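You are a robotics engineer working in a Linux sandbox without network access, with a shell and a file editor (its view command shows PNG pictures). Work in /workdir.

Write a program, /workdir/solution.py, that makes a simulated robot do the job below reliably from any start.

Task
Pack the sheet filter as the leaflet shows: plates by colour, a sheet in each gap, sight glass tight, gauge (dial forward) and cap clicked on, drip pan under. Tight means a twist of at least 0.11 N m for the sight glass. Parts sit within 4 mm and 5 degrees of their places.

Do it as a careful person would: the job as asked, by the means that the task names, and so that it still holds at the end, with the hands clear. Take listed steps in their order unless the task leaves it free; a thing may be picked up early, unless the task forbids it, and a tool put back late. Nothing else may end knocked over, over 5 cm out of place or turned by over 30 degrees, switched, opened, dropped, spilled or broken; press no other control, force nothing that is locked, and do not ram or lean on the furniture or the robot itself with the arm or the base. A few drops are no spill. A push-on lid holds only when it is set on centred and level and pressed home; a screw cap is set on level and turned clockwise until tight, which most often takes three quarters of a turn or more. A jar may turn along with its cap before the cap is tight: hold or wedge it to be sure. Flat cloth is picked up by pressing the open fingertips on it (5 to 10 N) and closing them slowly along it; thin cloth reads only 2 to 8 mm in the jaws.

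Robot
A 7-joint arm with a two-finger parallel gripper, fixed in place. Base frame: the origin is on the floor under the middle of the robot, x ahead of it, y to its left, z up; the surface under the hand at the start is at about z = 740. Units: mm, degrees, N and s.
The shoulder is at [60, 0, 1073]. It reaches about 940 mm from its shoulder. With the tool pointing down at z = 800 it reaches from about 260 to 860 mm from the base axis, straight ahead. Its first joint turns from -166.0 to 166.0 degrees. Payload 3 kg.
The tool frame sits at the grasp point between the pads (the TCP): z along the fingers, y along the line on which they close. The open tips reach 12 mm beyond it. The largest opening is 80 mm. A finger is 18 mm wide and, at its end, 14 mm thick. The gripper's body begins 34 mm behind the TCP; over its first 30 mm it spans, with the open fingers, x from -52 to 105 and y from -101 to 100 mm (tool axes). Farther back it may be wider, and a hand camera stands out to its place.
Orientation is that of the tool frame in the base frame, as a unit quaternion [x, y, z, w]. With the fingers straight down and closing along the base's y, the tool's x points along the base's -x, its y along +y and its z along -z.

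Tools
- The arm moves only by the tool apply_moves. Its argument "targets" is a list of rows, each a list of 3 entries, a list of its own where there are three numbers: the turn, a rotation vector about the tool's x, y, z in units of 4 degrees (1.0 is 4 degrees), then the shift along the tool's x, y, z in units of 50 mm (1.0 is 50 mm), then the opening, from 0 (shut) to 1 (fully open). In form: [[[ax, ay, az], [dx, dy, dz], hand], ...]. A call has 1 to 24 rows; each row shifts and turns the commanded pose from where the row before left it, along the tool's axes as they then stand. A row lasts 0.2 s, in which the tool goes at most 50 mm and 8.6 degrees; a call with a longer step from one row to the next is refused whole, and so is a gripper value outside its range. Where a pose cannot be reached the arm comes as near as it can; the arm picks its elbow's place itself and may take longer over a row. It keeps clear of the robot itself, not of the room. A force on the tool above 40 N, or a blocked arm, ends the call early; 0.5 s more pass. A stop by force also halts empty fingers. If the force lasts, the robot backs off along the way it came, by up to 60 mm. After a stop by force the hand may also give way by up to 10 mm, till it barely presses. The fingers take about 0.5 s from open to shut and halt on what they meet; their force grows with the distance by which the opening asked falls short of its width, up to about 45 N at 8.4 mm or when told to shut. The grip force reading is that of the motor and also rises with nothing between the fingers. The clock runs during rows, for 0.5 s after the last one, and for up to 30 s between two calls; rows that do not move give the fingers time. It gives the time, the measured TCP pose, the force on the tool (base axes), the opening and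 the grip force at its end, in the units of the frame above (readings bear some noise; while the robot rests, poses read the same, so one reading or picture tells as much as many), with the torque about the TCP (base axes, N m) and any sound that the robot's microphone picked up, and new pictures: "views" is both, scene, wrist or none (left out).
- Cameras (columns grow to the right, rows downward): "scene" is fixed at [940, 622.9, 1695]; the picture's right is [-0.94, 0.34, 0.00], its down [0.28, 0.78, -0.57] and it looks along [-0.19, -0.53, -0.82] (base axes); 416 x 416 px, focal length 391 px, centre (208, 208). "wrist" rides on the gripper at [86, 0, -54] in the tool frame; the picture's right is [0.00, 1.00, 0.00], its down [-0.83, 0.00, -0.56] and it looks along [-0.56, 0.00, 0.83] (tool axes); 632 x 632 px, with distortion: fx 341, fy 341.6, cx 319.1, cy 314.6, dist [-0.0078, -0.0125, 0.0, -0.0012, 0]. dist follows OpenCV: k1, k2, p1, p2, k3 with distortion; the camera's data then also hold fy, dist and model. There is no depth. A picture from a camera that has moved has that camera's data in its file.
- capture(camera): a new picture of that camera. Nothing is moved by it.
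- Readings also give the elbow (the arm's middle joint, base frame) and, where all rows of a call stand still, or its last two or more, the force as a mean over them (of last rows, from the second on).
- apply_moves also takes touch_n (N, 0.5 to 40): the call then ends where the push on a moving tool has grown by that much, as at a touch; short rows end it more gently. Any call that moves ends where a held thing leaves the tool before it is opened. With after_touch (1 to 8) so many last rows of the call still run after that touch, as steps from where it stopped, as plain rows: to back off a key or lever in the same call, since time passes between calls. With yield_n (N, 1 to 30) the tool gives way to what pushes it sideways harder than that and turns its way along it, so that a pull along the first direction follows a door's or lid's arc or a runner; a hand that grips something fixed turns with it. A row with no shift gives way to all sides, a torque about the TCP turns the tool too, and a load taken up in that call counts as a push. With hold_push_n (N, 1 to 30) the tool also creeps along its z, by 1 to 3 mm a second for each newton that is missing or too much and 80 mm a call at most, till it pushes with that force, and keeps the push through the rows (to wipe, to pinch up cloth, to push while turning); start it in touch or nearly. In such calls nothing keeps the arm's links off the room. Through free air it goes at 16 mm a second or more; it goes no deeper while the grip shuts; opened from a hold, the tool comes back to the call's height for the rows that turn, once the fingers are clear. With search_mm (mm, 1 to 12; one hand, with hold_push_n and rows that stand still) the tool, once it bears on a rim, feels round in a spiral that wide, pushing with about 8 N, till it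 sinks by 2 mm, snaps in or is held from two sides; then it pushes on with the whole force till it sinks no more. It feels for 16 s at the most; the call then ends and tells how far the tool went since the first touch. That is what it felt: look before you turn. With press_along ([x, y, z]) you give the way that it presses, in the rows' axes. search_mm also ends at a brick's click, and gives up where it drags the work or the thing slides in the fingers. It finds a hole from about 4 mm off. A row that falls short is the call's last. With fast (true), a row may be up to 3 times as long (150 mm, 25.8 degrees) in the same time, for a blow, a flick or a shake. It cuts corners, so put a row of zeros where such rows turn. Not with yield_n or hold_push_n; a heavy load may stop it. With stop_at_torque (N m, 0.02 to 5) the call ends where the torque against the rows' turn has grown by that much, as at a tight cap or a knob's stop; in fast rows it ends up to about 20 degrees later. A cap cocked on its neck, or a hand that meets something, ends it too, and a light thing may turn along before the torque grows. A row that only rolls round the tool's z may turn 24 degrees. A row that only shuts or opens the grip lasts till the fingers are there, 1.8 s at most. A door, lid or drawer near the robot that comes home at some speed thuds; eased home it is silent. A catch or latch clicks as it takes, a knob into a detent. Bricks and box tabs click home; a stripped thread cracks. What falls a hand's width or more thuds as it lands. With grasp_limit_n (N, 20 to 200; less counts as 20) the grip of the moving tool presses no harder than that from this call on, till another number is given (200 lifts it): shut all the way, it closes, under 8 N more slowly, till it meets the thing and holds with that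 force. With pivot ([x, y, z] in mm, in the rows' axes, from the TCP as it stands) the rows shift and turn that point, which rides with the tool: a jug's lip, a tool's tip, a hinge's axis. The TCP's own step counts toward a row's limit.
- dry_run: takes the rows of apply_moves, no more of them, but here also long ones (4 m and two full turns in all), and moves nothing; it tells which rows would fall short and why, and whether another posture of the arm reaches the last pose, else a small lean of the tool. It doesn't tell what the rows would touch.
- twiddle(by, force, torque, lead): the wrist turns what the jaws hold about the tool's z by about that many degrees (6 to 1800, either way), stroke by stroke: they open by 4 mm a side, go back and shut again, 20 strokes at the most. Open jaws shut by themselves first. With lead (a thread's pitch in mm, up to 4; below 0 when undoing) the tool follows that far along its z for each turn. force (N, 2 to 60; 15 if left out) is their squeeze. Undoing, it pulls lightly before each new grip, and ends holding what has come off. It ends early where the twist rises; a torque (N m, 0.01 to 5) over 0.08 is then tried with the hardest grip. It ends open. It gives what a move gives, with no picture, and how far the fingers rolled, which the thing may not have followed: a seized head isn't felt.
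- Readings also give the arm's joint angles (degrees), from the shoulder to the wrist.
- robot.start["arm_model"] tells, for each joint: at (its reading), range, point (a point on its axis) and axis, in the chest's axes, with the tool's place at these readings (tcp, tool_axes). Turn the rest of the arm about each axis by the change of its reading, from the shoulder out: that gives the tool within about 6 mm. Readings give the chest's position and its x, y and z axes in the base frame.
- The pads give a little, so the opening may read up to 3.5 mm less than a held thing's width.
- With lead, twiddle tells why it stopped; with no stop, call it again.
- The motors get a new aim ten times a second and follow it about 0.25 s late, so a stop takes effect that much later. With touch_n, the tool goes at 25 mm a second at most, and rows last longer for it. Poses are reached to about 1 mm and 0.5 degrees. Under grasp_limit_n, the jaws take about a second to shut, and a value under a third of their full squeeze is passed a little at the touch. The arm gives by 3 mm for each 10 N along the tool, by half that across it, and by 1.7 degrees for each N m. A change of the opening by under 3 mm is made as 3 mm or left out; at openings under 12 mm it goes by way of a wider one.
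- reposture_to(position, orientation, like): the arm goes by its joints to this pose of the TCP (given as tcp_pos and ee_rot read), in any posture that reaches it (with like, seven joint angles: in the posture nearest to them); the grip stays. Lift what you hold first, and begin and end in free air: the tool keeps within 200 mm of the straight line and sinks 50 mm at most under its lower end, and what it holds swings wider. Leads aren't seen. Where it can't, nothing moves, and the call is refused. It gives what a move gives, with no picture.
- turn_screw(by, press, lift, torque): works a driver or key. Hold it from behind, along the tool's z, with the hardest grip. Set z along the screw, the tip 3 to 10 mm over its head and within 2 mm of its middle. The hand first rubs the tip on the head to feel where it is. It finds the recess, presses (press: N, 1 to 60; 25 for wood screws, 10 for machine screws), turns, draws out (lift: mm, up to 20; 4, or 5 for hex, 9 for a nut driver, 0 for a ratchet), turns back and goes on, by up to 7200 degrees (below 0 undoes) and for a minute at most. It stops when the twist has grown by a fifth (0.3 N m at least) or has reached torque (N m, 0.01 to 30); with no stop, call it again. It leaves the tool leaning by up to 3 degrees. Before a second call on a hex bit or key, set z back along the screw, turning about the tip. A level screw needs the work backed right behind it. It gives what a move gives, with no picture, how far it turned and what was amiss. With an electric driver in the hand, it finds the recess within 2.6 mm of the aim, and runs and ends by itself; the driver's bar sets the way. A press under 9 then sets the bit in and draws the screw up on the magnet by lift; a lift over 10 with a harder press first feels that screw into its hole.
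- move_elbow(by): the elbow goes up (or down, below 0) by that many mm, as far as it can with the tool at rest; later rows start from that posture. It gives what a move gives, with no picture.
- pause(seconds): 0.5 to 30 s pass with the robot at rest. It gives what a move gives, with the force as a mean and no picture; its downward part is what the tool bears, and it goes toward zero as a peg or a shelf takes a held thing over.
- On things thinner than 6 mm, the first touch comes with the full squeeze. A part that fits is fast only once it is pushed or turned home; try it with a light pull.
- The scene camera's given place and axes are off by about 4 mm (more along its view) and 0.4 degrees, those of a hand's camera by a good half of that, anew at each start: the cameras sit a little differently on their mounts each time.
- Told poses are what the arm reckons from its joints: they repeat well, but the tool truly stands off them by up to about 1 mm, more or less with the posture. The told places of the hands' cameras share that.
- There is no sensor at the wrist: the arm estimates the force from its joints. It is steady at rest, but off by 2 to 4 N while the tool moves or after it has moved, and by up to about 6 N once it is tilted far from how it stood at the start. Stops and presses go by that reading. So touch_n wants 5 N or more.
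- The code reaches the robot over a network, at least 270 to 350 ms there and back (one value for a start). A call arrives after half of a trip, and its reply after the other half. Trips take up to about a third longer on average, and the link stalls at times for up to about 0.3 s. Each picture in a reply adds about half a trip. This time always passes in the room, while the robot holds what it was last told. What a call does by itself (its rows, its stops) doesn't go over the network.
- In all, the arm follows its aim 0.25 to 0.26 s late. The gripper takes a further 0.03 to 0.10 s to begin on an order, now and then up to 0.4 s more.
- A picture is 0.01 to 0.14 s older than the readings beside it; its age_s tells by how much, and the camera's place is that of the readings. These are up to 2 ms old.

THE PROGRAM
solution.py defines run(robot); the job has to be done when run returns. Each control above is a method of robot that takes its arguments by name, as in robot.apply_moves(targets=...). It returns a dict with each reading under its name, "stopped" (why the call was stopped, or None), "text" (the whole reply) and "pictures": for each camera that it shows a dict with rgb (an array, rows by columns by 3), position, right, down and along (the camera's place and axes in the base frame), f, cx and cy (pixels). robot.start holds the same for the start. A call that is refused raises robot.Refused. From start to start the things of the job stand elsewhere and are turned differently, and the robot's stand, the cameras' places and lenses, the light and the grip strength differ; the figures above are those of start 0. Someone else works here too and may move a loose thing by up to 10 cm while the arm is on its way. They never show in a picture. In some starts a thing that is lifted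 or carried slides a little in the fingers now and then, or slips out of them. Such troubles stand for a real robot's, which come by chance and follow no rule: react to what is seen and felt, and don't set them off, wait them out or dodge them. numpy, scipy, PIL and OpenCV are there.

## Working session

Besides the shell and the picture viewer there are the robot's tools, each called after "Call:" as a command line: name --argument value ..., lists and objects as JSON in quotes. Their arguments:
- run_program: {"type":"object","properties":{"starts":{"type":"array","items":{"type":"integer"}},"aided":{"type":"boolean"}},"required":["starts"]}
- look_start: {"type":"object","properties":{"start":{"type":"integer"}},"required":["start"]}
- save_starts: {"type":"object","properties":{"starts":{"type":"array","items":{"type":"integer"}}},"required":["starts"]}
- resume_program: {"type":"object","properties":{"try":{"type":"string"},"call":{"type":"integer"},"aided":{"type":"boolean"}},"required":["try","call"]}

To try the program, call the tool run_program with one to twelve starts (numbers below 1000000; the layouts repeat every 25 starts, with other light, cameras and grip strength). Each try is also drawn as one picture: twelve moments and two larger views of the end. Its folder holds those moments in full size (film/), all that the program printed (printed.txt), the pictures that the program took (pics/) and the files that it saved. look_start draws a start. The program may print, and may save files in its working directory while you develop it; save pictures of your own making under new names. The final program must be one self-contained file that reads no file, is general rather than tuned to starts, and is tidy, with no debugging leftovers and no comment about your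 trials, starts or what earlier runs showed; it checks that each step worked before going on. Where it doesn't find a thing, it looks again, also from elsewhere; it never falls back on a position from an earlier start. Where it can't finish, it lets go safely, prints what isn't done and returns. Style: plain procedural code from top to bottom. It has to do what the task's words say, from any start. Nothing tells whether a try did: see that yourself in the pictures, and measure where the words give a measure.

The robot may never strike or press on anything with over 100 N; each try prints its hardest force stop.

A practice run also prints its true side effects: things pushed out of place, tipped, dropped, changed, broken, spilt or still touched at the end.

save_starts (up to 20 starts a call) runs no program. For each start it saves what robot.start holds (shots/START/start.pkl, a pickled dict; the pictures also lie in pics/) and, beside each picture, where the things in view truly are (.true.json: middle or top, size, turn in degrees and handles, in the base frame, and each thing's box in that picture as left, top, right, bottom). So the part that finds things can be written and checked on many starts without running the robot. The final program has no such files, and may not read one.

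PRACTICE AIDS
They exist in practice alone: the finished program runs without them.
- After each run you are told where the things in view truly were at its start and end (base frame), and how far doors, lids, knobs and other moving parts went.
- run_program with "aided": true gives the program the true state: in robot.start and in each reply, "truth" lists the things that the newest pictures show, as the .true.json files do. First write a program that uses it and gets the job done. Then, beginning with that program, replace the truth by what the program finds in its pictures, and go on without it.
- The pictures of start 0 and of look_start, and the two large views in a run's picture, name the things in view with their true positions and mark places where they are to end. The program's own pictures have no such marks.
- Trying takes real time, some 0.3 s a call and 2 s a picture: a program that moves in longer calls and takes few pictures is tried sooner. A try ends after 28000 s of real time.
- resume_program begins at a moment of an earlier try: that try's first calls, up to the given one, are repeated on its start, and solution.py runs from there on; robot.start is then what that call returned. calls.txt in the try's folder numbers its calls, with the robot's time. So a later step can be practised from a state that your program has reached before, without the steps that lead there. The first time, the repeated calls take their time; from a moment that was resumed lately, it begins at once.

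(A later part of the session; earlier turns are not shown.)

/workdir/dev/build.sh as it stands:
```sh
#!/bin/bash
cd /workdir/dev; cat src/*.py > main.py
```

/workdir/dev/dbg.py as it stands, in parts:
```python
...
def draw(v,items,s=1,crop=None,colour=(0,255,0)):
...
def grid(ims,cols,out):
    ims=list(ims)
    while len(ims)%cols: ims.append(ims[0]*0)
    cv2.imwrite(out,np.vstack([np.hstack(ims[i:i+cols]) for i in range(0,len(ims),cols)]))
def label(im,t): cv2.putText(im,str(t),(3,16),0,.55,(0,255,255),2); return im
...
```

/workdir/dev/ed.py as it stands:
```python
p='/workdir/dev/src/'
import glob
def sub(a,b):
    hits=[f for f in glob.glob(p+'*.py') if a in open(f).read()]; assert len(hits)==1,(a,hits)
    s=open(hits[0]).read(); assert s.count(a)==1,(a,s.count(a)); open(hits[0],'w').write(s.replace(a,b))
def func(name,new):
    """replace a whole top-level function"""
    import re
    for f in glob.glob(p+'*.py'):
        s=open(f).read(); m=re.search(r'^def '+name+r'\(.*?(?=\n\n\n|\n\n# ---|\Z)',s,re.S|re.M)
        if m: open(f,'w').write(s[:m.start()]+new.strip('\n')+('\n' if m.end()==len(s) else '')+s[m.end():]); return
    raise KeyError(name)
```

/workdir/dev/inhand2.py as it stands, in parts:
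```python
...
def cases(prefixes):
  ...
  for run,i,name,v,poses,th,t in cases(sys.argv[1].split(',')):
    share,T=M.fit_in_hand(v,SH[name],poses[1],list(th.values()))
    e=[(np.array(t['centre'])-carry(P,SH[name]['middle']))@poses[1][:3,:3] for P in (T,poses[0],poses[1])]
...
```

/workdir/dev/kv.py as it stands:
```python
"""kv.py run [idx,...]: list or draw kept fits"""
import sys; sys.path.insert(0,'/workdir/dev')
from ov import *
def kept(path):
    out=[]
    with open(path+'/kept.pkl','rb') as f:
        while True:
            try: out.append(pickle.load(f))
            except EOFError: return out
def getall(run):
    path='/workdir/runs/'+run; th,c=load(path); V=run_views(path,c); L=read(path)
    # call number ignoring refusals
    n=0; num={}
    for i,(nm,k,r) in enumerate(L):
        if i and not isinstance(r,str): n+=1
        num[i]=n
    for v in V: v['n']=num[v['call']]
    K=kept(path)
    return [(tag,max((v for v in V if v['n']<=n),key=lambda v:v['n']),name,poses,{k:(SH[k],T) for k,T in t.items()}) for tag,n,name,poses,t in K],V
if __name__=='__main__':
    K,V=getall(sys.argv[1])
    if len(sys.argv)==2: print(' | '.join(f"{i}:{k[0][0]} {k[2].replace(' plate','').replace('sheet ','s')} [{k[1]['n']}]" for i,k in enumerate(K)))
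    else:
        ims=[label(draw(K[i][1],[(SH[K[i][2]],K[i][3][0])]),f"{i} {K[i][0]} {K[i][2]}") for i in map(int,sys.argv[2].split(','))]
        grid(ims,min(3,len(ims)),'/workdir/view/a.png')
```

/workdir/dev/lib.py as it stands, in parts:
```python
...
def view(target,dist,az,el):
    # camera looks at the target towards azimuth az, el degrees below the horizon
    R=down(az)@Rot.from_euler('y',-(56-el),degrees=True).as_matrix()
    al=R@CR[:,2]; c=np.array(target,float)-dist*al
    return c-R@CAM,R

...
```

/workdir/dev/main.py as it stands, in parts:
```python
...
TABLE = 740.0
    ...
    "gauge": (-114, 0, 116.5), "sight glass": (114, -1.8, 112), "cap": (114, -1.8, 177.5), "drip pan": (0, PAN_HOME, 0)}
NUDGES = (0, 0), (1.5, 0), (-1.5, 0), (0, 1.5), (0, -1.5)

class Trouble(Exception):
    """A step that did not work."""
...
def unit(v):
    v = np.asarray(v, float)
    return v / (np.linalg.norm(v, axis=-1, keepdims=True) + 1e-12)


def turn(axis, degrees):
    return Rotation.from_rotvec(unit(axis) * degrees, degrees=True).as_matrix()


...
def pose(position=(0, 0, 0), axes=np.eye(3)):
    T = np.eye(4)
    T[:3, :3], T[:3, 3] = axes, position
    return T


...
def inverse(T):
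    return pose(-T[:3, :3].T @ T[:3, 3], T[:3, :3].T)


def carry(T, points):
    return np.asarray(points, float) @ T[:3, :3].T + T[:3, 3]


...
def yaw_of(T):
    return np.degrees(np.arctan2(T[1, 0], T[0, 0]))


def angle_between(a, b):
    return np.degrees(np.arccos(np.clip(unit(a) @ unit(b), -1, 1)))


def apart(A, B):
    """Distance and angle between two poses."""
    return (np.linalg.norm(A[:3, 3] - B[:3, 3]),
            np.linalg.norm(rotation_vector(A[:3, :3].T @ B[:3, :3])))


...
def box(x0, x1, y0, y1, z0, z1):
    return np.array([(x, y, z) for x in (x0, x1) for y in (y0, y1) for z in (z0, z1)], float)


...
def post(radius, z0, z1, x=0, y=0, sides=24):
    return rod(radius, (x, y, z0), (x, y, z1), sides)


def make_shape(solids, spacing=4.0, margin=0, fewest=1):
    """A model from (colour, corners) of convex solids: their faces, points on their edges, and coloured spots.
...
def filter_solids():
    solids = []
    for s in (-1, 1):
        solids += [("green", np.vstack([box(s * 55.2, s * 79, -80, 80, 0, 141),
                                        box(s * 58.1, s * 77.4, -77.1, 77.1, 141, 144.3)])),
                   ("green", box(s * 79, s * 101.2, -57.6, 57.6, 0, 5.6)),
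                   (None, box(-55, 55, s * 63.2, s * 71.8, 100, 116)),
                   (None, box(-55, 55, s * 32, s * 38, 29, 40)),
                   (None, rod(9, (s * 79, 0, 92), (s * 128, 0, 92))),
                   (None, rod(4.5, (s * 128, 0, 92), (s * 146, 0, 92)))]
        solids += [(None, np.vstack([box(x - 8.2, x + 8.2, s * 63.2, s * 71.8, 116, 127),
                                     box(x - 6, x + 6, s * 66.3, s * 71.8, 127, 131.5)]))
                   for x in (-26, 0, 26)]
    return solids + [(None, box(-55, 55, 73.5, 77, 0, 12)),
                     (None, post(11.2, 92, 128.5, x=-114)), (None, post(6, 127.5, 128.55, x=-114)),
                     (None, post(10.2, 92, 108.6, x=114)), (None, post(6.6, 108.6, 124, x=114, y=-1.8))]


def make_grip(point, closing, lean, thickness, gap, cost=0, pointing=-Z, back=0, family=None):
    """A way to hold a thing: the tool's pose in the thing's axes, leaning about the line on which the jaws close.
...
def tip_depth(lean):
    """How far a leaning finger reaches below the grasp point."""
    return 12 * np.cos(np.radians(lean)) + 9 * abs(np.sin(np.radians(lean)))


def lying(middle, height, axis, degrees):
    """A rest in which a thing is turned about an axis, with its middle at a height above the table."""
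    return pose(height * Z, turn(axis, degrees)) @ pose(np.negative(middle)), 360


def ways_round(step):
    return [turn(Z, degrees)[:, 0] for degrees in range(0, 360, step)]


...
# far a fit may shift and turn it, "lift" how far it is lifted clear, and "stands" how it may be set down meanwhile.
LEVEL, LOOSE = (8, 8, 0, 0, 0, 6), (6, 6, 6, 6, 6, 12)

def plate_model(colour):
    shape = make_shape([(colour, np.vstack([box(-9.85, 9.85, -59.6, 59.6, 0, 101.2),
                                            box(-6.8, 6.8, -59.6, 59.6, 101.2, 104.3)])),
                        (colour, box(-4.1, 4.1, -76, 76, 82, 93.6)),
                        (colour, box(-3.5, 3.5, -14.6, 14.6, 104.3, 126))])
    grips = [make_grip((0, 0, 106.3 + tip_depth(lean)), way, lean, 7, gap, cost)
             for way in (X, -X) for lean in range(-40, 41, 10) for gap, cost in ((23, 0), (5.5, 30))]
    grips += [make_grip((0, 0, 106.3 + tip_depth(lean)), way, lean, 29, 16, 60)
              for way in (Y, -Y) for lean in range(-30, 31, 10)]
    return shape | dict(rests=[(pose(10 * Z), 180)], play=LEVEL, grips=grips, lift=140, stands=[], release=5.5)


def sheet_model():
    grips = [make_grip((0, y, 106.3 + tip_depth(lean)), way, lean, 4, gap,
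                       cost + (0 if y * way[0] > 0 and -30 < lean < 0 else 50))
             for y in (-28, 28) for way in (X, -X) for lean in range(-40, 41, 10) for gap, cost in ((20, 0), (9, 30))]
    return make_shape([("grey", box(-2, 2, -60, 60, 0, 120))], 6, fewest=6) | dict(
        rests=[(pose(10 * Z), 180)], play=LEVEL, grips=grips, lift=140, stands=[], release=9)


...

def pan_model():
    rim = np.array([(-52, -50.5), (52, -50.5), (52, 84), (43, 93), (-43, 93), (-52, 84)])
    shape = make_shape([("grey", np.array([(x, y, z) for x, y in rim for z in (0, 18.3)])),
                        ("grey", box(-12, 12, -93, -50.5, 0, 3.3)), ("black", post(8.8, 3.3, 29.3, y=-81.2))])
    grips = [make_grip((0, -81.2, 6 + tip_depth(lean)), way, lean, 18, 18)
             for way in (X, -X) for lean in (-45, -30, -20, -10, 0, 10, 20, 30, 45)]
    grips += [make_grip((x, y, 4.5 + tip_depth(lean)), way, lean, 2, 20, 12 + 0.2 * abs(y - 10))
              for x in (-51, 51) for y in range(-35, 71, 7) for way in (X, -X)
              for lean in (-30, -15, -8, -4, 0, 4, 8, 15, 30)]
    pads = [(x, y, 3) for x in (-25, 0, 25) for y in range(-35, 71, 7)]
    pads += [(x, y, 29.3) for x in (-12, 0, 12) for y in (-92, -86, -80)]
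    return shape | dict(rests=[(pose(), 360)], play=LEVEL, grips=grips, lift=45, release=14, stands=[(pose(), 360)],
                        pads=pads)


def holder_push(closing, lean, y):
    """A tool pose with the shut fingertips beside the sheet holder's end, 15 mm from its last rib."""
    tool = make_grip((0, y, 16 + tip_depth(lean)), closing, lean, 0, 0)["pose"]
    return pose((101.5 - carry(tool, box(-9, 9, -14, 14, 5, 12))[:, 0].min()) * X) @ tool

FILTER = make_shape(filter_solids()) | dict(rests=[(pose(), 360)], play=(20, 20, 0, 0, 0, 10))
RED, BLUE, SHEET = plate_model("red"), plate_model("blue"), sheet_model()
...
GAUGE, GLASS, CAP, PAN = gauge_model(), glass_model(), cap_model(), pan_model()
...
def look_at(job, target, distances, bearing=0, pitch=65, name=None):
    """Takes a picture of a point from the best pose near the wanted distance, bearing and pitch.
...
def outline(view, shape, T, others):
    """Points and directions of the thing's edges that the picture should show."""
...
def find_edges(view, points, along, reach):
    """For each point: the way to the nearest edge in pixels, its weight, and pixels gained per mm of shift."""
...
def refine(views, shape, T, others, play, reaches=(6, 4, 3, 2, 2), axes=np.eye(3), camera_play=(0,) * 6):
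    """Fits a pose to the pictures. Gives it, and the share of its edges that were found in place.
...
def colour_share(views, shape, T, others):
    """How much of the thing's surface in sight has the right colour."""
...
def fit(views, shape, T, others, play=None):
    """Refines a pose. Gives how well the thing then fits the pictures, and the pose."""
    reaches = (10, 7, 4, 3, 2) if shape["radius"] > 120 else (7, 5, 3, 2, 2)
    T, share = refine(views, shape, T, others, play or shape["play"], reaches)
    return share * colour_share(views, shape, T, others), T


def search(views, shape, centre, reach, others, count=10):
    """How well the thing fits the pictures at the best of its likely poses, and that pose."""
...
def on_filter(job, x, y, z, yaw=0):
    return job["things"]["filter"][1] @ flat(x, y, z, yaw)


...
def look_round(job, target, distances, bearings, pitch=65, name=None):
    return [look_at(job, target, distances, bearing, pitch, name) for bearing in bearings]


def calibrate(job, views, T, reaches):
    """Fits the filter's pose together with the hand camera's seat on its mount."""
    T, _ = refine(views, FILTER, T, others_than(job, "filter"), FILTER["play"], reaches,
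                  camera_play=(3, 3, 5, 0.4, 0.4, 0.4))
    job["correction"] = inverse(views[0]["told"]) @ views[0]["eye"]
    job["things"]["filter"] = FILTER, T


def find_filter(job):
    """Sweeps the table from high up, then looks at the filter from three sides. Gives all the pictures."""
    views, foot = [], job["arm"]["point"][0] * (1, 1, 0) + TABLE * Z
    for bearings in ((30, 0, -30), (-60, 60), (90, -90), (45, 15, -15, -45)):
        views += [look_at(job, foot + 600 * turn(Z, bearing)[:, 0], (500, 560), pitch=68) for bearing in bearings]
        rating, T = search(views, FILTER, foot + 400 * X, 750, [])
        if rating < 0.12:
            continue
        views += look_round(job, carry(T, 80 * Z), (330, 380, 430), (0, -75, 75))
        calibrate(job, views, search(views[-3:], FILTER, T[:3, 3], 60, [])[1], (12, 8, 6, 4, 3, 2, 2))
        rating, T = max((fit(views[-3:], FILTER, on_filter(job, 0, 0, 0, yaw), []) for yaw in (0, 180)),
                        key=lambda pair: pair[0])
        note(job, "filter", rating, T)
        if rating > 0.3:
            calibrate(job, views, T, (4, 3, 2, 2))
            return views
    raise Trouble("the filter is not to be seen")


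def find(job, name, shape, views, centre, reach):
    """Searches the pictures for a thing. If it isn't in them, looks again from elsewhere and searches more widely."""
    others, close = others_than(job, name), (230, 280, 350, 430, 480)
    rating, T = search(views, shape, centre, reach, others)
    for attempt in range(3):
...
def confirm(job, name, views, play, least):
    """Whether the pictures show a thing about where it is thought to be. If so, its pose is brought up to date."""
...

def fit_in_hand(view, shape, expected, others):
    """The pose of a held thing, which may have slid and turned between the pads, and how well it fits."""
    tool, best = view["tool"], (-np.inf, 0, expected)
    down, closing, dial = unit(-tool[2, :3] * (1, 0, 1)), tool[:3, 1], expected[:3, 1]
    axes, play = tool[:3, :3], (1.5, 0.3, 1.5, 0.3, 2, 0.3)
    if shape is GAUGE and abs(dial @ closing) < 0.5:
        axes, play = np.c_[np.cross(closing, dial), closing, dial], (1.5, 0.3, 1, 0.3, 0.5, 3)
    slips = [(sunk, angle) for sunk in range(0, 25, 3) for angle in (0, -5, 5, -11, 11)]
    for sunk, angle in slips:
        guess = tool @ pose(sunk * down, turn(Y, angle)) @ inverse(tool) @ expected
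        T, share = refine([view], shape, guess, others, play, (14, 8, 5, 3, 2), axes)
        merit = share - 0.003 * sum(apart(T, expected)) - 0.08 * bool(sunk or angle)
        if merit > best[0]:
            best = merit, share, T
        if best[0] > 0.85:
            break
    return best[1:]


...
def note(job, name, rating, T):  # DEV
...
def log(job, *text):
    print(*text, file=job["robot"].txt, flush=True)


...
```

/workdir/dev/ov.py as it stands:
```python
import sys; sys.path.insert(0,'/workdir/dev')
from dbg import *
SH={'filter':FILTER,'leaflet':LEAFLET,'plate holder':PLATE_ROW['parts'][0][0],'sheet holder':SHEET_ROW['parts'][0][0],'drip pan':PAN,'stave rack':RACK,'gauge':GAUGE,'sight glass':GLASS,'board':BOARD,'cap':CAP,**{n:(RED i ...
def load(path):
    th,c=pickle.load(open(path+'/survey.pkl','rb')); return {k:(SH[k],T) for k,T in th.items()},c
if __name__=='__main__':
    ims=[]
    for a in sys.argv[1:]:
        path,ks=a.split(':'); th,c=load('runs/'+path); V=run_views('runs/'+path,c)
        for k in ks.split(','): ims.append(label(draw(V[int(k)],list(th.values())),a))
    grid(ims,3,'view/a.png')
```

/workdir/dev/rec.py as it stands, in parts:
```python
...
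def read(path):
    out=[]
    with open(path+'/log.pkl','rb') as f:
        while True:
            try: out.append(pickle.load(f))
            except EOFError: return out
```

```bash
cd /workdir/dev; python3 - <<'E'
from ed import *
sub('''    return solids + [(None, box(-55, 55, 73.5, 77, 0, 12)),
                     (None, post(11.2, 92, 128.5, x=-114)), (None, post(6, 127.5, 128.55, x=-114)),
                     (None, post(10.2, 92, 108.6, x=114)), (None, post(6.6, 108.6, 124, x=114, y=-1.8))]
''','''    return solids + [(None, box(-55, 55, 73.5, 77, 0, 12))]
''')
sub('''FILTER = make_shape(filter_solids()) |''','''PORTS = make_shape([(None, post(11.2, 92, 128.5, x=-114)), (None, post(6, 127.5, 128.55, x=-114)),
                    (None, post(10.2, 92, 108.6, x=114)), (None, post(6.6, 108.6, 124, x=114, y=-1.8))], 2)
FILTER = make_shape(filter_solids() + PORTS["solids"]) |''')
sub('''PORTS["solids"]) | dict(rests=[(pose(), 360)], play=(20, 20, 0, 0, 0, 10))''','''PORTS["solids"]) | dict(rests=[(pose(), 360)], play=WIDE)''')
sub('''    rests=[(pose(), 360)], play=(20, 20, 0, 0, 0, 10))''','''    rests=[(pose(), 360)], play=WIDE)''')
sub('''LEVEL, LOOSE = (8, 8, 0, 0, 0, 6), (6, 6, 6, 6, 6, 12)''','''LEVEL, WIDE, LOOSE = (8, 8, 0, 0, 0, 6), (20, 20, 0, 0, 0, 10), (6, 6, 6, 6, 6, 12)''')
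func('find_filter','''
def find_filter(job):
    """Sweeps the table from high up, then looks at the filter from three sides. Gives all the pictures.

    Which end is which shows in the gauge's socket and the sight glass's stud."""
    views, foot = [], job["arm"]["point"][0] * (1, 1, 0) + TABLE * Z
    for bearings in ((30, 0, -30), (-60, 60), (90, -90), (45, 15, -15, -45)):
        views += [look_at(job, foot + 600 * turn(Z, bearing)[:, 0], (500, 560), pitch=68) for bearing in bearings]
        rating, T = search(views, FILTER, foot + 400 * X, 750, [])
        if rating < 0.12:
            continue
        views += look_round(job, carry(T, 80 * Z), (330, 380, 430), (0, -75, 75))
        calibrate(job, views, search(views[-3:], FILTER, T[:3, 3], 60, [])[1], (12, 8, 6, 4, 3, 2, 2))
        ways = [fit(views[-3:], FILTER, on_filter(job, 0, 0, 0, yaw), []) for yaw in (0, 180)]
        ports = [refine(views[-3:], PORTS, T, [(FILTER, T)], (0.3, 0.3, 0.3, 0, 0, 0.1), (3, 2))[1] for _, T in ways]
        rating, T = ways[np.argmax(ports)]
        note(job, f"filter", rating, T)
        log(job, f"ports {ports[0]:.2f} {ports[1]:.2f}")
        if rating > 0.25 and abs(ports[0] - ports[1]) > 0.1:
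            calibrate(job, views, T, (4, 3, 2, 2))
            return views
    raise Trouble("the filter is not to be seen")
''')
E
./build.sh; cd ..; python3 dev/inhand2.py 025_start29,025_start30,025_start31,025_start33 2.2 | grep -v gauge | sed 's/ old [^]]*]//'
```

```text
29 15 sheet 1 0.94 new [ 0.7 -4.  -0.2] none [  0.4   8.6 -10.2] tilt 9 10.1 10.1 0.2
29 16 sheet 1 0.68 new [ 1.1 -0.5 -1.4] none [ 1.3 -6.2  1.7] tilt 3 3.9 3.9 0.2
29 44 drip pan 0.51 new [ 1.3 -0.5 -4.4] none [ 1.4 -0.5 -6.5] tilt 1 1.2 1.2 0.3
29 45 drip pan 0.57 new [ 1.2 -0.4 -3.2] none [ 1.1 -0.3 -3.8] tilt 1 0.6 0.6 0.4
29 46 drip pan 0.69 new [ 0.4 -1.6  2.4] none [ 0.1  0.3 -3.4] tilt 1 1.1 1.1 0.5
29 57 drip pan 0.62 new [ 1.7 -2.1  2.4] none [ 1.4 -0.1 -6.9] tilt 1 0.2 0.2 0.3
30 20 sheet 2 0.92 new [0.5 9.8 2.8] none [ 0.6 -0.2 -1.4] tilt 9 11.2 11.2 0.2
30 21 sheet 2 0.84 new [-0.9  2.7  5.9] none [-1.  10.3  3.9] tilt 4 5.3 5.3 0.3
30 22 sheet 2 0.83 new [-0.4  2.   5.6] none [-0.5  0.4  6.4] tilt 3 1.3 1.3 0.9
30 23 sheet 2 0.81 new [0.3 1.4 2.1] none [0.4 2.6 3.7] tilt 0 0.4 0.4 0.5
30 24 sheet 2 0.87 new [0.4 2.3 0.8] none [0.5 3.6 0.9] tilt 2 1.3 1.3 0.3
30 25 sheet 2 0.99 new [0.5 1.3 0.6] none [0.9 2.8 1.4] tilt 1 0.6 0.6 0.2
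30 30 sheet 2 0.58 new [ 0.3  3.3 11. ] none [ 0.4  3.4 10.2] tilt 25 0.5 0.5 0.3
30 31 sheet 2 0.57 new [ 0.   3.2 10.9] none [ 0.1  3.2 10.9] tilt 25 0.2 0.2 0.4
30 32 sheet 2 0.56 new [-0.1  2.9 11.1] none [-0.1  3.  11.1] tilt 25 0.2 0.2 0.2
30 33 sheet 2 0.39 new [-1.   3.  11.6] none [-0.9  2.9 11.5] tilt 26 0.3 0.3 0.1
30 34 sheet 2 0.44 new [ 0.1  3.1 10.7] none [ 0.1  2.9 10.8] tilt 26 0.1 0.1 0.2
30 35 sheet 2 0.61 new [ 0.2 15.2  6.7] none [ 0.1  2.8 11.2] tilt 26 12.0 12.0 0.2
30 38 sheet 2 0.75 new [-0.2  0.2  1.2] none [ -0.1 -12.6   6. ] tilt 20 12.7 12.7 0.3
30 40 sheet 2 1.00 new [0.2 2.  3.7] none [ 0.2 -0.6  2.5] tilt 6 5.7 5.7 0.5
30 41 sheet 2 0.99 new [-0.4  1.5  3.4] none [-0.4  1.6  3.8] tilt 1 0.4 0.4 0.3
30 68 drip pan 0.78 new [ 0.6 -1.9  2. ] none [ 0.8  0.5 -3.1] tilt 1 0.9 0.9 0.5
33 27 sheet 5 0.95 new [-0.3  0.3 -0.6] none [-0.4  6.9 -7.3] tilt 8 7.5 7.5 0.1
33 38 sight gl 0.90 new [-0.5  1.1  1.9] none [-0.6 -0.8 -2.3] tilt 0 5.0 5.0 0.3
```

```bash
cd /workdir; cat > dev/t3.py <<'E'
import sys; sys.path.insert(0,'/workdir/dev')
from kv import *
ims=[]
for a in sys.argv[1:]:
    run,ks=a.split(':'); K,V=getall(run)
    for i in map(int,ks.split(',')): ims.append(label(draw(K[i][1],[(SH[K[i][2]],K[i][3][0])]),f"{run[9:]} {i} {K[i][0]} {K[i][2]}"))
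grid([cv2.resize(i,(560,560),interpolation=cv2.INTER_AREA) for i in ims],min(3,len(ims)),'/workdir/view/a.png')
E
python3 dev/t3.py 025_start29:15,48,57 025_start30:20,30,40
```

```text
(no output)
```

View /workdir/view/a.png

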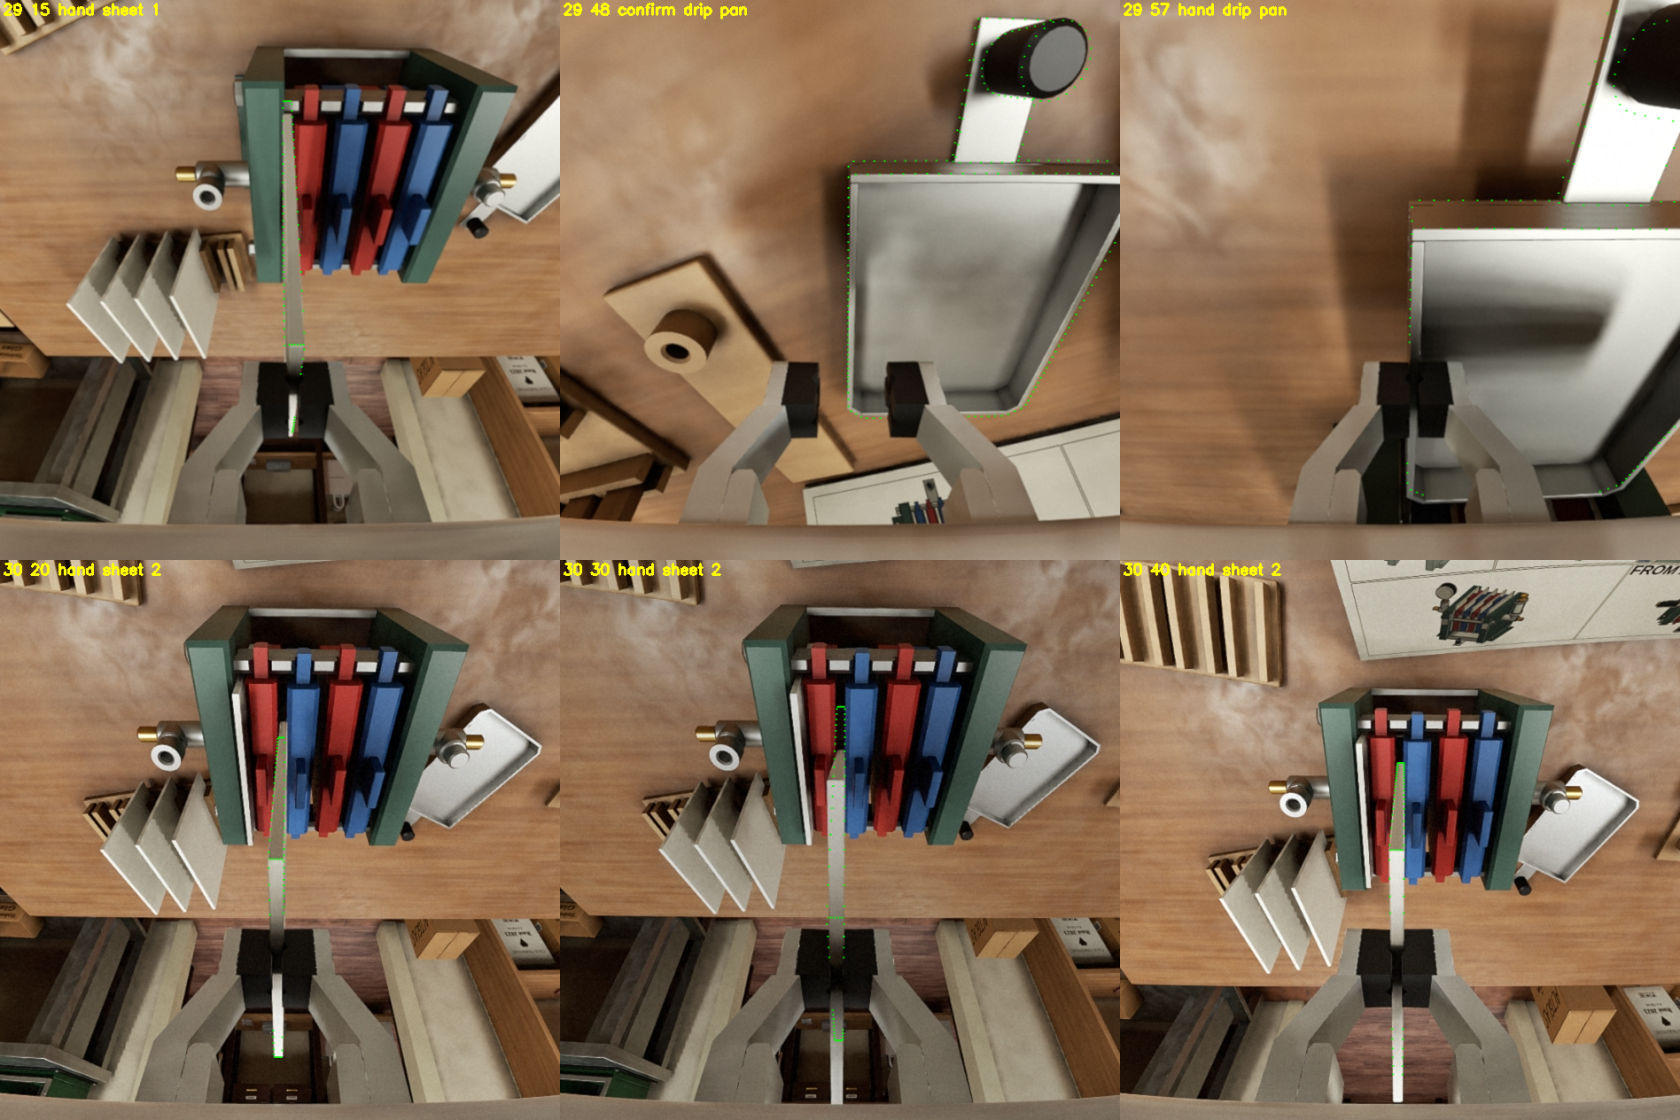

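```bash
cd /workdir; cat > dev/panfit.py <<'E'
import sys,glob; sys.path.insert(0,'/workdir/dev')
from kv import *
from scipy.optimize import least_squares
def pan(w=52,y0=-50.5,y1=93,c=9,h=18.3,t=2.3,f=2.5,tw=11,ty=-93,th=3.3,r=8.8,ky=-81.2,kh=29.3):
    outer=np.array([(-w,y0),(w,y0),(w,y1-c),(w-c,y1),(c-w,y1),(-w,y1-c)]); k=t*.414
    inner=outer+np.array([(t,t),(-t,t),(-t,-k),(-k,-t),(k,-t),(t,-k)])
    ex=lambda P,a,b:np.array([(x,y,z) for x,y in P for z in (a,b)])
    return make_shape([('grey',ex([outer[i-1],outer[i],inner[i],inner[i-1]],0,h)) for i in range(6)]+[('grey',box(-tw,tw,ty,y0,0,th)),('black',post(r,th,kh,y=ky))],3)
sets=[]
for run in ['025_start29','025_start30','025_start31','025_start33','024_start23','024_start7','024_start1','024_start14','024_start22']:
    K,V=getall(run); L=read('/workdir/runs/'+run)
    P=[k for k in K if k[2]=='drip pan']; 
    i=[j for j,v in enumerate(V) if v is P[0][1]][0]; th=P[0][4]
    sets.append((V[i-1:i+1]+[P[1][1]],P[0][3][0],[t for n,t in th.items() if n!='drip pan']))
    tr=L[P[0][1]['call']][2].get('truth'); tr=tr if isinstance(tr,list) else tr['things']; print([ (t['size'],t['centre']) for t in tr if t['name']=='drip pan'],P[0][3][0][:3,3].round(1))
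pickle.dump(sets,open('/tmp/pansets.pkl','wb'))
ims=[]
for vs,T,o in sets[:3]:
    S=pan(); T,sh=refine(vs,S,T,o,LEVEL,(6,4,3,2,2)); v=vs[2]; ims.append(label(draw(v,[(S,T)],2,(carry(T,(0,-20,10)),800)),sh))
grid([cv2.resize(i,(620,620),interpolation=cv2.INTER_AREA) for i in ims],3,'/workdir/view/a.png')
E
python3 dev/panfit.py
```

```text
[([104.0, 186.0, 30.0], [618.0, 364.0, 755.0])] [618.  363.5 740. ]
[([104.0, 186.0, 30.0], [754.0, -224.0, 755.0])] [ 755.2 -224.3  740. ]
[([104.0, 186.0, 30.0], [567.0, 295.0, 755.0])] [567.4 295.  740. ]
[([104.0, 186.0, 30.0], [730.0, 328.0, 755.0])] [730.  327.6 740. ]
[([104.0, 186.0, 30.0], [545.0, -319.0, 755.0])] [ 545.9 -318.   740. ]
[([104.0, 186.0, 30.0], [795.0, -160.0, 755.0])] [ 795.1 -159.1  740. ]
[([104.0, 186.0, 30.0], [745.0, 156.0, 755.0])] [745.1 156.4 740. ]
[([104.0, 186.0, 30.0], [756.0, -258.0, 755.0])] [ 754.6 -257.7  740. ]
[([104.0, 186.0, 30.0], [743.0, -368.0, 755.0])] [ 741.4 -367.7  740. ]
```

View /workdir/view/a.png

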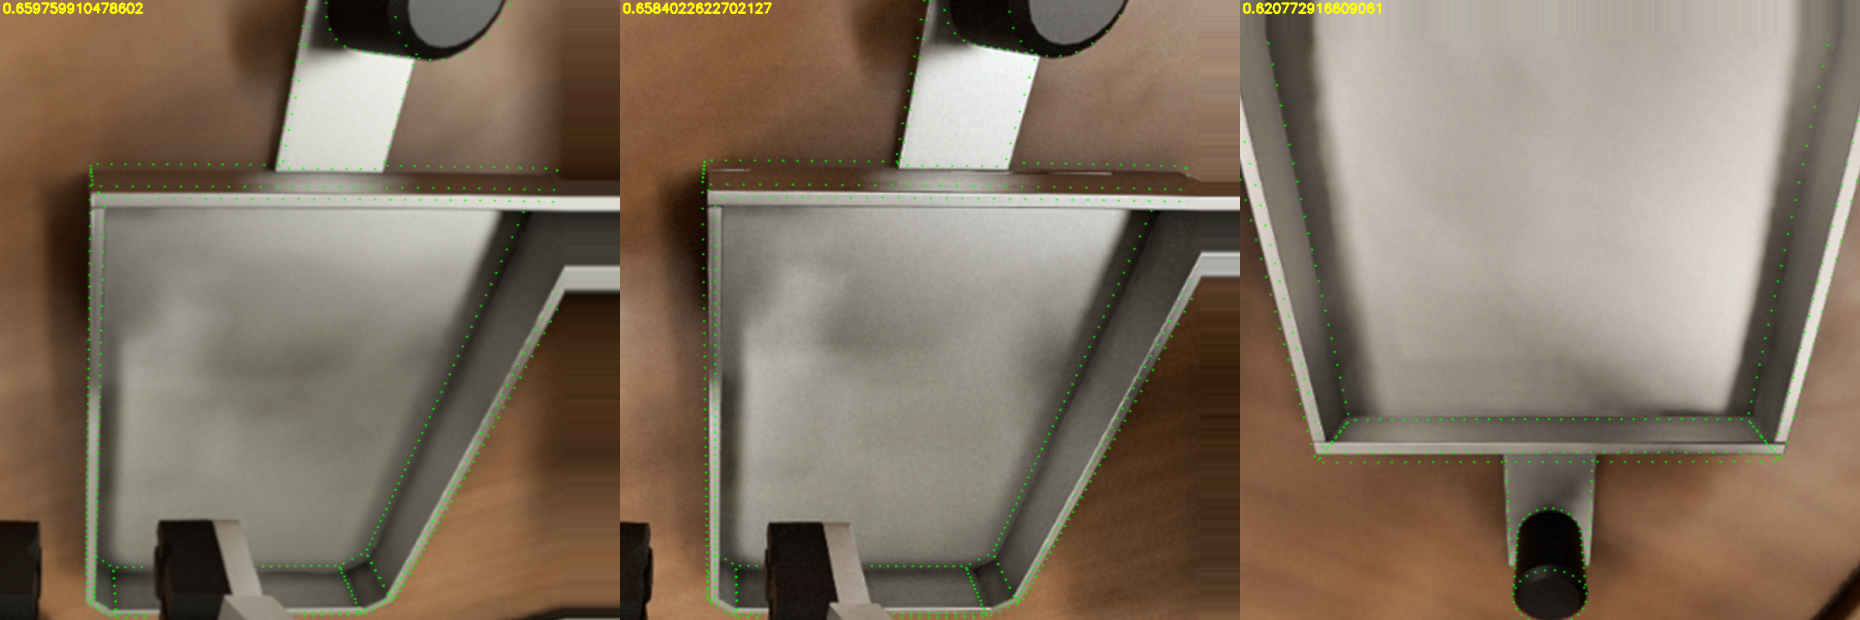

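```bash
cd /workdir; cat > dev/panfit2.py <<'E'
import sys,glob; sys.path.insert(0,'/workdir/dev')
from kv import *
def pan(w,y0,y1,c,h,t,tw,ty,th,r,ky,kh):
    def ex(w,y0,y1,c,a,b): return np.array([(s*x,y,z) for s in (-1,1) for x,y in ((w,y0),(w,y1-c),(w-c,y1)) for z in (a,b)])
    return make_shape([('grey',ex(w,y0,y1,c,0,h)),(None,ex(w-t,y0+t,y1-t,c-.6*t,h-1,h+.05)),('grey',box(-tw,tw,ty,y0,0,th)),('black',post(r,th,kh,y=ky))],4)
sets=pickle.load(open('/tmp/pansets.pkl','rb')); names='w y0 y1 c h t tw ty th r ky kh'.split()
p=np.array([52,-49.3,93,8,18.3,2.3,11,-93,3.3,8.8,-81.2,29.3]); Ts=[s[1] for s in sets]
def score(S):
    tot=[]
    for (vs,_,o),T in zip(sets,Ts):
        for v in vs:
            P,a=outline(v,S,T,[]); off,wt,_=find_edges(v,P,a,3); tot.append((wt/(1+(off/0.8)**2)).mean())
    return np.mean(tot)
for it in range(4):
    S=pan(*p); R=[refine(vs,S,T,o,LEVEL,(4,3,2,2)) for (vs,_,o),T in zip(sets,Ts)]; Ts=[r[0] for r in R]; best=score(S)
    print(it,round(best,3),np.round([r[1] for r in R],2),dict(zip(names,p.round(2).tolist())),flush=True)
    for k in range(len(p)):
        for d in (0.4,-0.4,0.15,-0.15):
            while True:
                q=p.copy(); q[k]+=d; s=score(pan(*q))
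                if s<=best: break
                p,best=q,s
print(dict(zip(names,p.round(2).tolist())),[T[:2,3].round(1).tolist() for T in Ts])
E
time python3 dev/panfit2.py
```

```text
0 0.547 [0.72 0.75 0.69 0.74 0.77 0.79 0.73 0.67 0.63] {'w': 52.0, 'y0': -49.3, 'y1': 93.0, 'c': 8.0, 'h': 18.3, 't': 2.3, 'tw': 11.0, 'ty': -93.0, 'th': 3.3, 'r': 8.8, 'ky': -81.2, 'kh': 29.3}
1 0.658 [0.84 0.82 0.85 0.8  0.87 0.83 0.78 0.81 0.74] {'w': 51.75, 'y0': -49.3, 'y1': 92.35, 'c': 7.75, 'h': 17.9, 't': 2.85, 'tw': 11.8, 'ty': -92.7, 'th': 3.45, 'r': 8.8, 'ky': -81.2, 'kh': 28.25}
2 0.679 [0.85 0.81 0.84 0.81 0.88 0.85 0.79 0.83 0.75] {'w': 51.9, 'y0': -49.3, 'y1': 92.6, 'c': 7.6, 'h': 17.9, 't': 3.0, 'tw': 11.8, 'ty': -92.7, 'th': 3.2, 'r': 8.8, 'ky': -81.35, 'kh': 28.25}
3 0.679 [0.85 0.81 0.84 0.82 0.88 0.85 0.79 0.83 0.75] {'w': 51.9, 'y0': -49.3, 'y1': 92.6, 'c': 7.6, 'h': 17.9, 't': 3.0, 'tw': 11.8, 'ty': -92.85, 'th': 3.2, 'r': 8.8, 'ky': -81.35, 'kh': 28.25}
{'w': 51.9, 'y0': -49.3, 'y1': 92.6, 'c': 7.6, 'h': 17.9, 't': 3.0, 'tw': 11.8, 'ty': -92.85, 'th': 3.2, 'r': 8.8, 'ky': -81.35, 'kh': 28.25} [[618.1, 363.6], [755.2, -223.9], [567.2, 294.8], [730.0, 327.5], [545.5, -318.2], [795.1, -159.3], [745.3, 156.4], [755.0, -258.0], [741.8, -368.1]]
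real	0m15.029s
user	0m15.063s
sys	0m0.152s
```

```bash
cd /workdir/dev; python3 - <<'E'
from ed import *
func('pan_model','''
def pan_model():
    def tray(x, front, back, bevel, heights):
        half = (x, front), (x, back - bevel), (x - bevel, back)
        return np.array([(side * x, y, z) for side in (-1, 1) for x, y in half for z in heights])

    shape = make_shape([("grey", tray(51.9, -49.3, 92.7, 7.6, (0, 18))), (None, tray(48.9, -46.3, 89.7, 5.8, (17, 18.05))),
                        ("grey", box(-11.8, 11.8, -92.9, -49.3, 0, 3.2)), ("black", post(8.8, 3.2, 28.2, y=-81.3))])
    grips = [make_grip((0, -81.3, 6 + tip_depth(lean)), way, lean, 18, 18)
             for way in (X, -X) for lean in (-45, -30, -20, -10, 0, 10, 20, 30, 45)]
    grips += [make_grip((x, y, 4.5 + tip_depth(lean)), way, lean, 3, 19, 12 + 0.2 * abs(y - 10))
              for x in (-50.4, 50.4) for y in range(-33, 73, 7) for way in (X, -X)
              for lean in (-30, -15, -8, -4, 0, 4, 8, 15, 30)]
    pads = [(x, y, 3) for x in (-25, 0, 25) for y in range(-28, 71, 7)]
    pads += [(x, y, 28.2) for x in (-12, 0, 12) for y in (-92, -86, -80)]
    return shape | dict(rests=[(pose(), 360)], play=LEVEL, grips=grips, lift=45, release=14, stands=[(pose(), 360)],
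                        pads=pads)
''')
func('fit_in_hand','''
def fit_in_hand(view, shape, expected, others):
    """The pose of a held thing, which may have slid and turned between the pads, and how well it fits."""
    tool, best = view["tool"], (-np.inf, 0, expected)
    down, closing, dial = unit(-tool[2, :3] * (1, 0, 1)), tool[:3, 1], expected[:3, 1]
    axes, play = np.c_[np.cross(closing, tool[:3, :3] @ down), closing, tool[:3, :3] @ down], (SX, 0.3, 1.5, 0.3, 2, 0.3)
    if shape is GAUGE and abs(dial @ closing) < 0.5:
        axes, play = np.c_[np.cross(closing, dial), closing, dial], (1.5, 0.3, 1, 0.3, 0.5, 3)
    for sunk, angle in [(sunk, angle) for sunk in range(0, 22, 3) for angle in (0, -4, 4, -9, 9, -15, 15)]:
        guess = pose(tool[:3, 3]) @ pose(sunk * tool[:3, :3] @ down, turn(closing, angle)) @ pose(-tool[:3, 3]) @ expected
        T, share = refine([view], shape, guess, others, play, (14, 8, 5, 3, 2), axes)
        merit = share - 0.003 * sum(apart(T, expected)) - 0.08 * bool(sunk or angle)
        if merit > best[0]:
            best = merit, share, T
        if best[0] > 0.85:
            break
    return best[1:]
''')
sub('''NUDGES = ''','''SX = 0.6
NUDGES = ''')
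E
./build.sh; cd ..; cat > dev/t4.py <<'E'
from inhand2 import *
import os
if not os.path.exists('/tmp/cs.pkl'):
    C=[c for c in cases(['024','025_start29','025_start30','025_start31','025_start33']) if 'sheet' in c[2]]
    C=[c for k,c in enumerate(C) if k%4==0 or np.linalg.norm(np.array(c[6]['centre'])-carry(c[4][1],SHEET['middle']))>2 or c[6]['tilt']>1]
    pickle.dump(C,open('/tmp/cs.pkl','wb'))
C=pickle.load(open('/tmp/cs.pkl','rb'))
def one(a):
    sx,sp,few=a; M.SX=sx; S=make_shape([("grey", box(-2, 2, -60, 60, 0, 120))], sp, fewest=few); out=[]; E=[]
    for run,i,name,v,poses,th,t in C:
        if run=='30' and 20<=i<=41: continue
        share,T=M.fit_in_hand(v,S,poses[1],list(th.values()))
        e=(np.array(t['centre'])-carry(T,S['middle']))@poses[1][:3,:3]; dt=angle_between(T[:3,2],Z)-t['tilt']; E.append(np.hypot(e[1],e[2]))
        if E[-1]>1.5 or abs(dt)>1.2: out.append(f'{run}:{i} {e[1]:.1f} {e[2]:.1f} t{dt:.1f} s{share:.2f}')
    return f'{a} n{len(E)} mean {np.mean(E):.2f} '+'; '.join(out)
from multiprocessing import Pool
with Pool(2) as p:
    for r in p.imap(one,[(1.5,6,6),(0.6,6,6),(0.3,6,6),(0.6,12,8),(0.3,12,8),(0.3,6,12)]): print(r)
E
time OMP_NUM_THREADS=1 python3 dev/t4.py
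```

```text
(1.5, 6, 6) n21 mean 0.81 0:13 -1.3 -0.8 t0.3 s0.98; 0:23 -1.7 -1.3 t-0.2 s0.94; 19:25 0.6 -2.1 t1.2 s0.98
(0.6, 6, 6) n21 mean 1.80 0:13 -1.8 -1.2 t0.3 s0.96; 19:25 -0.6 -1.8 t1.5 s0.91; 29:16 -16.9 10.8 t6.3 s0.71; 33:27 -2.3 0.8 t1.3 s0.94
(0.3, 6, 6) n21 mean 1.95 0:13 -2.3 -2.8 t-0.5 s0.93; 0:17 1.7 0.5 t-0.2 s0.84; 19:25 -0.7 -1.8 t1.5 s0.91; 29:16 -17.0 10.4 t6.0 s0.71; 33:27 -2.8 -0.4 t0.7 s0.94
(0.6, 12, 8) n21 mean 1.45 0:13 7.2 -7.2 t-6.7 s0.62; 0:23 -0.1 1.6 t1.0 s0.90; 19:25 -0.5 -1.8 t1.5 s0.83; 29:15 -0.5 -1.7 t-1.2 s0.92; 29:16 -1.2 -2.2 t1.2 s0.69; 33:27 -3.1 -1.1 t0.3 s0.99
(0.3, 12, 8) n21 mean 1.58 0:13 7.3 -7.2 t-6.8 s0.65; 0:17 1.6 0.5 t-0.2 s0.74; 0:23 0.4 3.1 t1.8 s0.88; 19:25 -0.7 -1.8 t1.5 s0.83; 29:16 -1.6 -2.7 t1.5 s0.68; 33:27 -2.8 -0.5 t0.6 s0.90
(0.3, 6, 12) n21 mean 2.04 0:13 -2.1 -2.3 t-0.3 s0.94; 0:17 1.6 0.5 t-0.2 s0.80; 0:23 0.4 3.1 t1.8 s0.93; 19:25 -0.7 -1.8 t1.5 s0.85; 29:16 -17.1 10.5 t6.1 s0.74; 33:27 -2.9 -1.1 t0.3 s0.98
real	0m52.941s
user	1m14.296s
sys	0m2.586s
```

```bash
cd /workdir/dev; python3 - <<'E'
from ed import *
sub('''SX = 0.6
''','')
func('fit_in_hand','''
def fit_in_hand(view, shape, expected, others):
    """The pose of a held thing, which may have slid and turned between the pads, and how well it fits."""
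    tool, best = view["tool"], (-np.inf, 0, expected)
    down, closing, dial = unit(-tool[2, :3] * (1, 0, 1)), tool[:3, 1], expected[:3, 1]
    axes, play = tool[:3, :3], (1.5, 0.3, 1.5, 0.3, 2, 0.3)
    if shape is GAUGE and abs(dial @ closing) < 0.5:
        axes, play = np.c_[np.cross(closing, dial), closing, dial], (1.5, 0.3, 1, 0.3, 0.5, 3)
    for sunk, angle in [(sunk, angle) for sunk in range(0, 22, 3) for angle in (0, -4, 4, -9, 9, -15, 15)]:
        guess = tool @ pose(sunk * down, turn(Y, angle)) @ inverse(tool) @ expected
        T, share = refine([view], shape, guess, others, play, (14, 8, 5, 3, 2), axes)
        merit = share - 0.003 * sum(apart(T, expected)) - 0.08 * bool(sunk or angle)
        if merit > best[0]:
            best = merit, share, T
        if best[0] > 0.85:
            break
    return best[1:]
''')
sub('''def ways_round(step):''','''def slot_rests(middle):
    """How a flat thing may stand in or about its holder after a fall: upright, on a corner, or leaning."""
    tipped = [(middle + 8, X, 10), (middle + 18, X, 22), (middle + 9, Y, 12), (middle + 6, Y, 27)]
    return [(pose(10 * Z), 180)] + [lying(middle * Z, *way) for way in tipped]


def ways_round(step):''')
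sub('''    return shape | dict(rests=[(pose(10 * Z), 180)], play=LEVEL, grips=grips, lift=140, stands=[], release=5.5)''',
    '''    return shape | dict(rests=slot_rests(63), play=UPRIGHT, grips=grips, lift=140, stands=[], release=5.5)''')
sub('''        rests=[(pose(10 * Z), 180)], play=LEVEL, grips=grips, lift=140, stands=[], release=9)''',
    '''        rests=slot_rests(60), play=UPRIGHT, grips=grips, lift=140, stands=[], release=9)''')
sub('''LEVEL, WIDE, LOOSE = (8, 8, 0, 0, 0, 6), (20, 20, 0, 0, 0, 10), (6, 6, 6, 6, 6, 12)''',
    '''LEVEL, WIDE, UPRIGHT, LOOSE = (8, 8, 0, 0, 0, 6), (20, 20, 0, 0, 0, 10), (8, 8, 3, 4, 4, 6), (6, 6, 6, 6, 6, 12)''')
E
./build.sh; cd ..; cat > dev/t5.py <<'E'
import sys,time; sys.path.insert(0,'/workdir/dev')
from kv import *
np.set_printoptions(precision=1,suppress=True)
ims=[]
for run,name in (('025_start30','sheet 2'),('025_start29','first blue plate'),('025_start33','second red plate')):
    K,V=getall(run); L=read('/workdir/runs/'+run); txt=[l for l in open(f'/workdir/runs/{run}/log.txt') if l.startswith(('confirm','in hand'))]
    for (tag,v,n,poses,th),l in zip(K,txt):
        if n==name and l.startswith('confirm2'):
            i=[j for j,w in enumerate(V) if w is v][0]; vs=V[i-1:i+2]; S=SH[name]; o=[t for k,t in th.items() if k!=name]; F=inverse(th['filter'][1])
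            T,sh=refine(vs[:2],S,poses[1],o,S['play'],(10,7,4,3,2)); t0=time.time()
            r,P=search(vs,S,carry(poses[1],S['middle']),150,o)
            tr=L[v['call']][2].get('truth'); tr=tr if isinstance(tr,list) else tr['things']; c=carry(P,S['middle'])
            t=min([t for t in tr if name.split()[0 if 'sheet' in name else -1] in t['name'] and 'holder' not in t['name']],key=lambda t:np.linalg.norm(t['centre']-c))
            print(run,v['n'],'confirm %.2f col %.2f'%(sh,colour_share(vs[:2],S,T,o)),(t['centre']-carry(T,S['middle'])),'search %.2f'%r,t['centre']-c,'tilt',t['tilt'],round(angle_between(P[:3,2],Z),1),'yaw',t['yaw'],round(yaw_of(P),1),'%.0fs'%(time.time()-t0))
            ims.append(draw(vs[0],[(S,P)]))
grid([cv2.resize(i,(450,450),interpolation=cv2.INTER_AREA) for i in ims[:8]],4,'/workdir/view/a.png')
E
python3 dev/t5.py
```

```text
025_start30 124 confirm 0.26 col 0.22 [-53.9  30.5 -98.9] search 0.89 [-1.3  0.3 -1. ] tilt 9 9.3 yaw 55.0 -124.7 4s
025_start30 135 confirm 0.52 col 0.95 [-2.8  1.1 -2.4] search 0.89 [-1.   0.1 -0.4] tilt 9 9.3 yaw 55.0 -124.6 4s
025_start30 216 confirm 0.20 col 0.82 [-17.3  13.8 -13.9] search 0.91 [-1.3  0.8  0.2] tilt 25 25.3 yaw 55.0 -124.8 4s
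025_start30 307 confirm 0.23 col 0.88 [-14.7  10.    1.8] search 0.87 [-0.8  0.6 -0.8] tilt 19 19.6 yaw 55.0 -124.8 4s
025_start29 77 confirm 0.24 col 0.23 [ 22.2   5.4 -79.3] search 0.71 [-0.1  0.1  0.3] tilt 0 0.3 yaw 107.0 -73.3 3s
025_start33 61 confirm 0.25 col 0.40 [  1.    0.1 -96.6] search 0.87 [0.2 0.3 0.1] tilt 0 0.1 yaw 81.0 -98.8 4s
```

```bash
cd /workdir; python3 - <<'E'
import glob,re,collections,numpy as np
D=collections.defaultdict(list)
for f in glob.glob('/workdir/runs/02[45]*/log.txt'):
    for l in open(f):
        m=re.match(r'confirm(\d) (.*) moved .* colour (\S+) (\S+) ',l)
        if m and float(m[4])>0.4: D[m[1],re.sub(r'first |second | \d','',m[2])].append((float(m[3]),float(m[4])))
for k,v in sorted(D.items()):
    v=np.array(v); print(k,len(v),'col',np.sort(v[:,0])[:4],np.median(v[:,0]),'share',np.sort(v[:,1])[:4],np.median(v[:,1]))
E
```

```text
('1', 'blue plate') 49 col [0.72 0.72 0.72 0.72] 0.92 share [0.67 0.68 0.73 0.74] 0.85
('1', 'cap') 24 col [0.08 0.25 0.27 0.29] 0.435 share [0.7  0.76 0.77 0.83] 0.9
('1', 'drip pan') 96 col [0.35 0.35 0.35 0.37] 0.62 share [0.42 0.42 0.42 0.44] 0.62
('1', 'gauge') 28 col [0.58 0.61 0.64 0.67] 0.86 share [0.45 0.53 0.6  0.61] 0.715
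('1', 'red plate') 49 col [0.9  0.91 0.92 0.93] 0.97 share [0.77 0.78 0.81 0.81] 0.87
('1', 'sheet') 123 col [0.37 0.46 0.48 0.48] 0.81 share [0.47 0.54 0.62 0.73] 0.95
('1', 'sight glass') 36 col [0.4  0.5  0.53 0.53] 0.67 share [0.48 0.52 0.52 0.58] 0.67
('2', 'cap') 12 col [0.41 0.43 0.46 0.51] 0.555 share [0.69 0.72 0.74 0.78] 0.805
('2', 'drip pan') 27 col [0.4  0.42 0.42 0.6 ] 0.89 share [0.51 0.53 0.53 0.54] 0.76
('2', 'gauge') 20 col [0.57 0.58 0.69 0.75] 0.885 share [0.67 0.7  0.7  0.71] 0.76
('2', 'sight glass') 23 col [0.54 0.55 0.55 0.57] 0.64 share [0.51 0.61 0.64 0.66] 0.71
```

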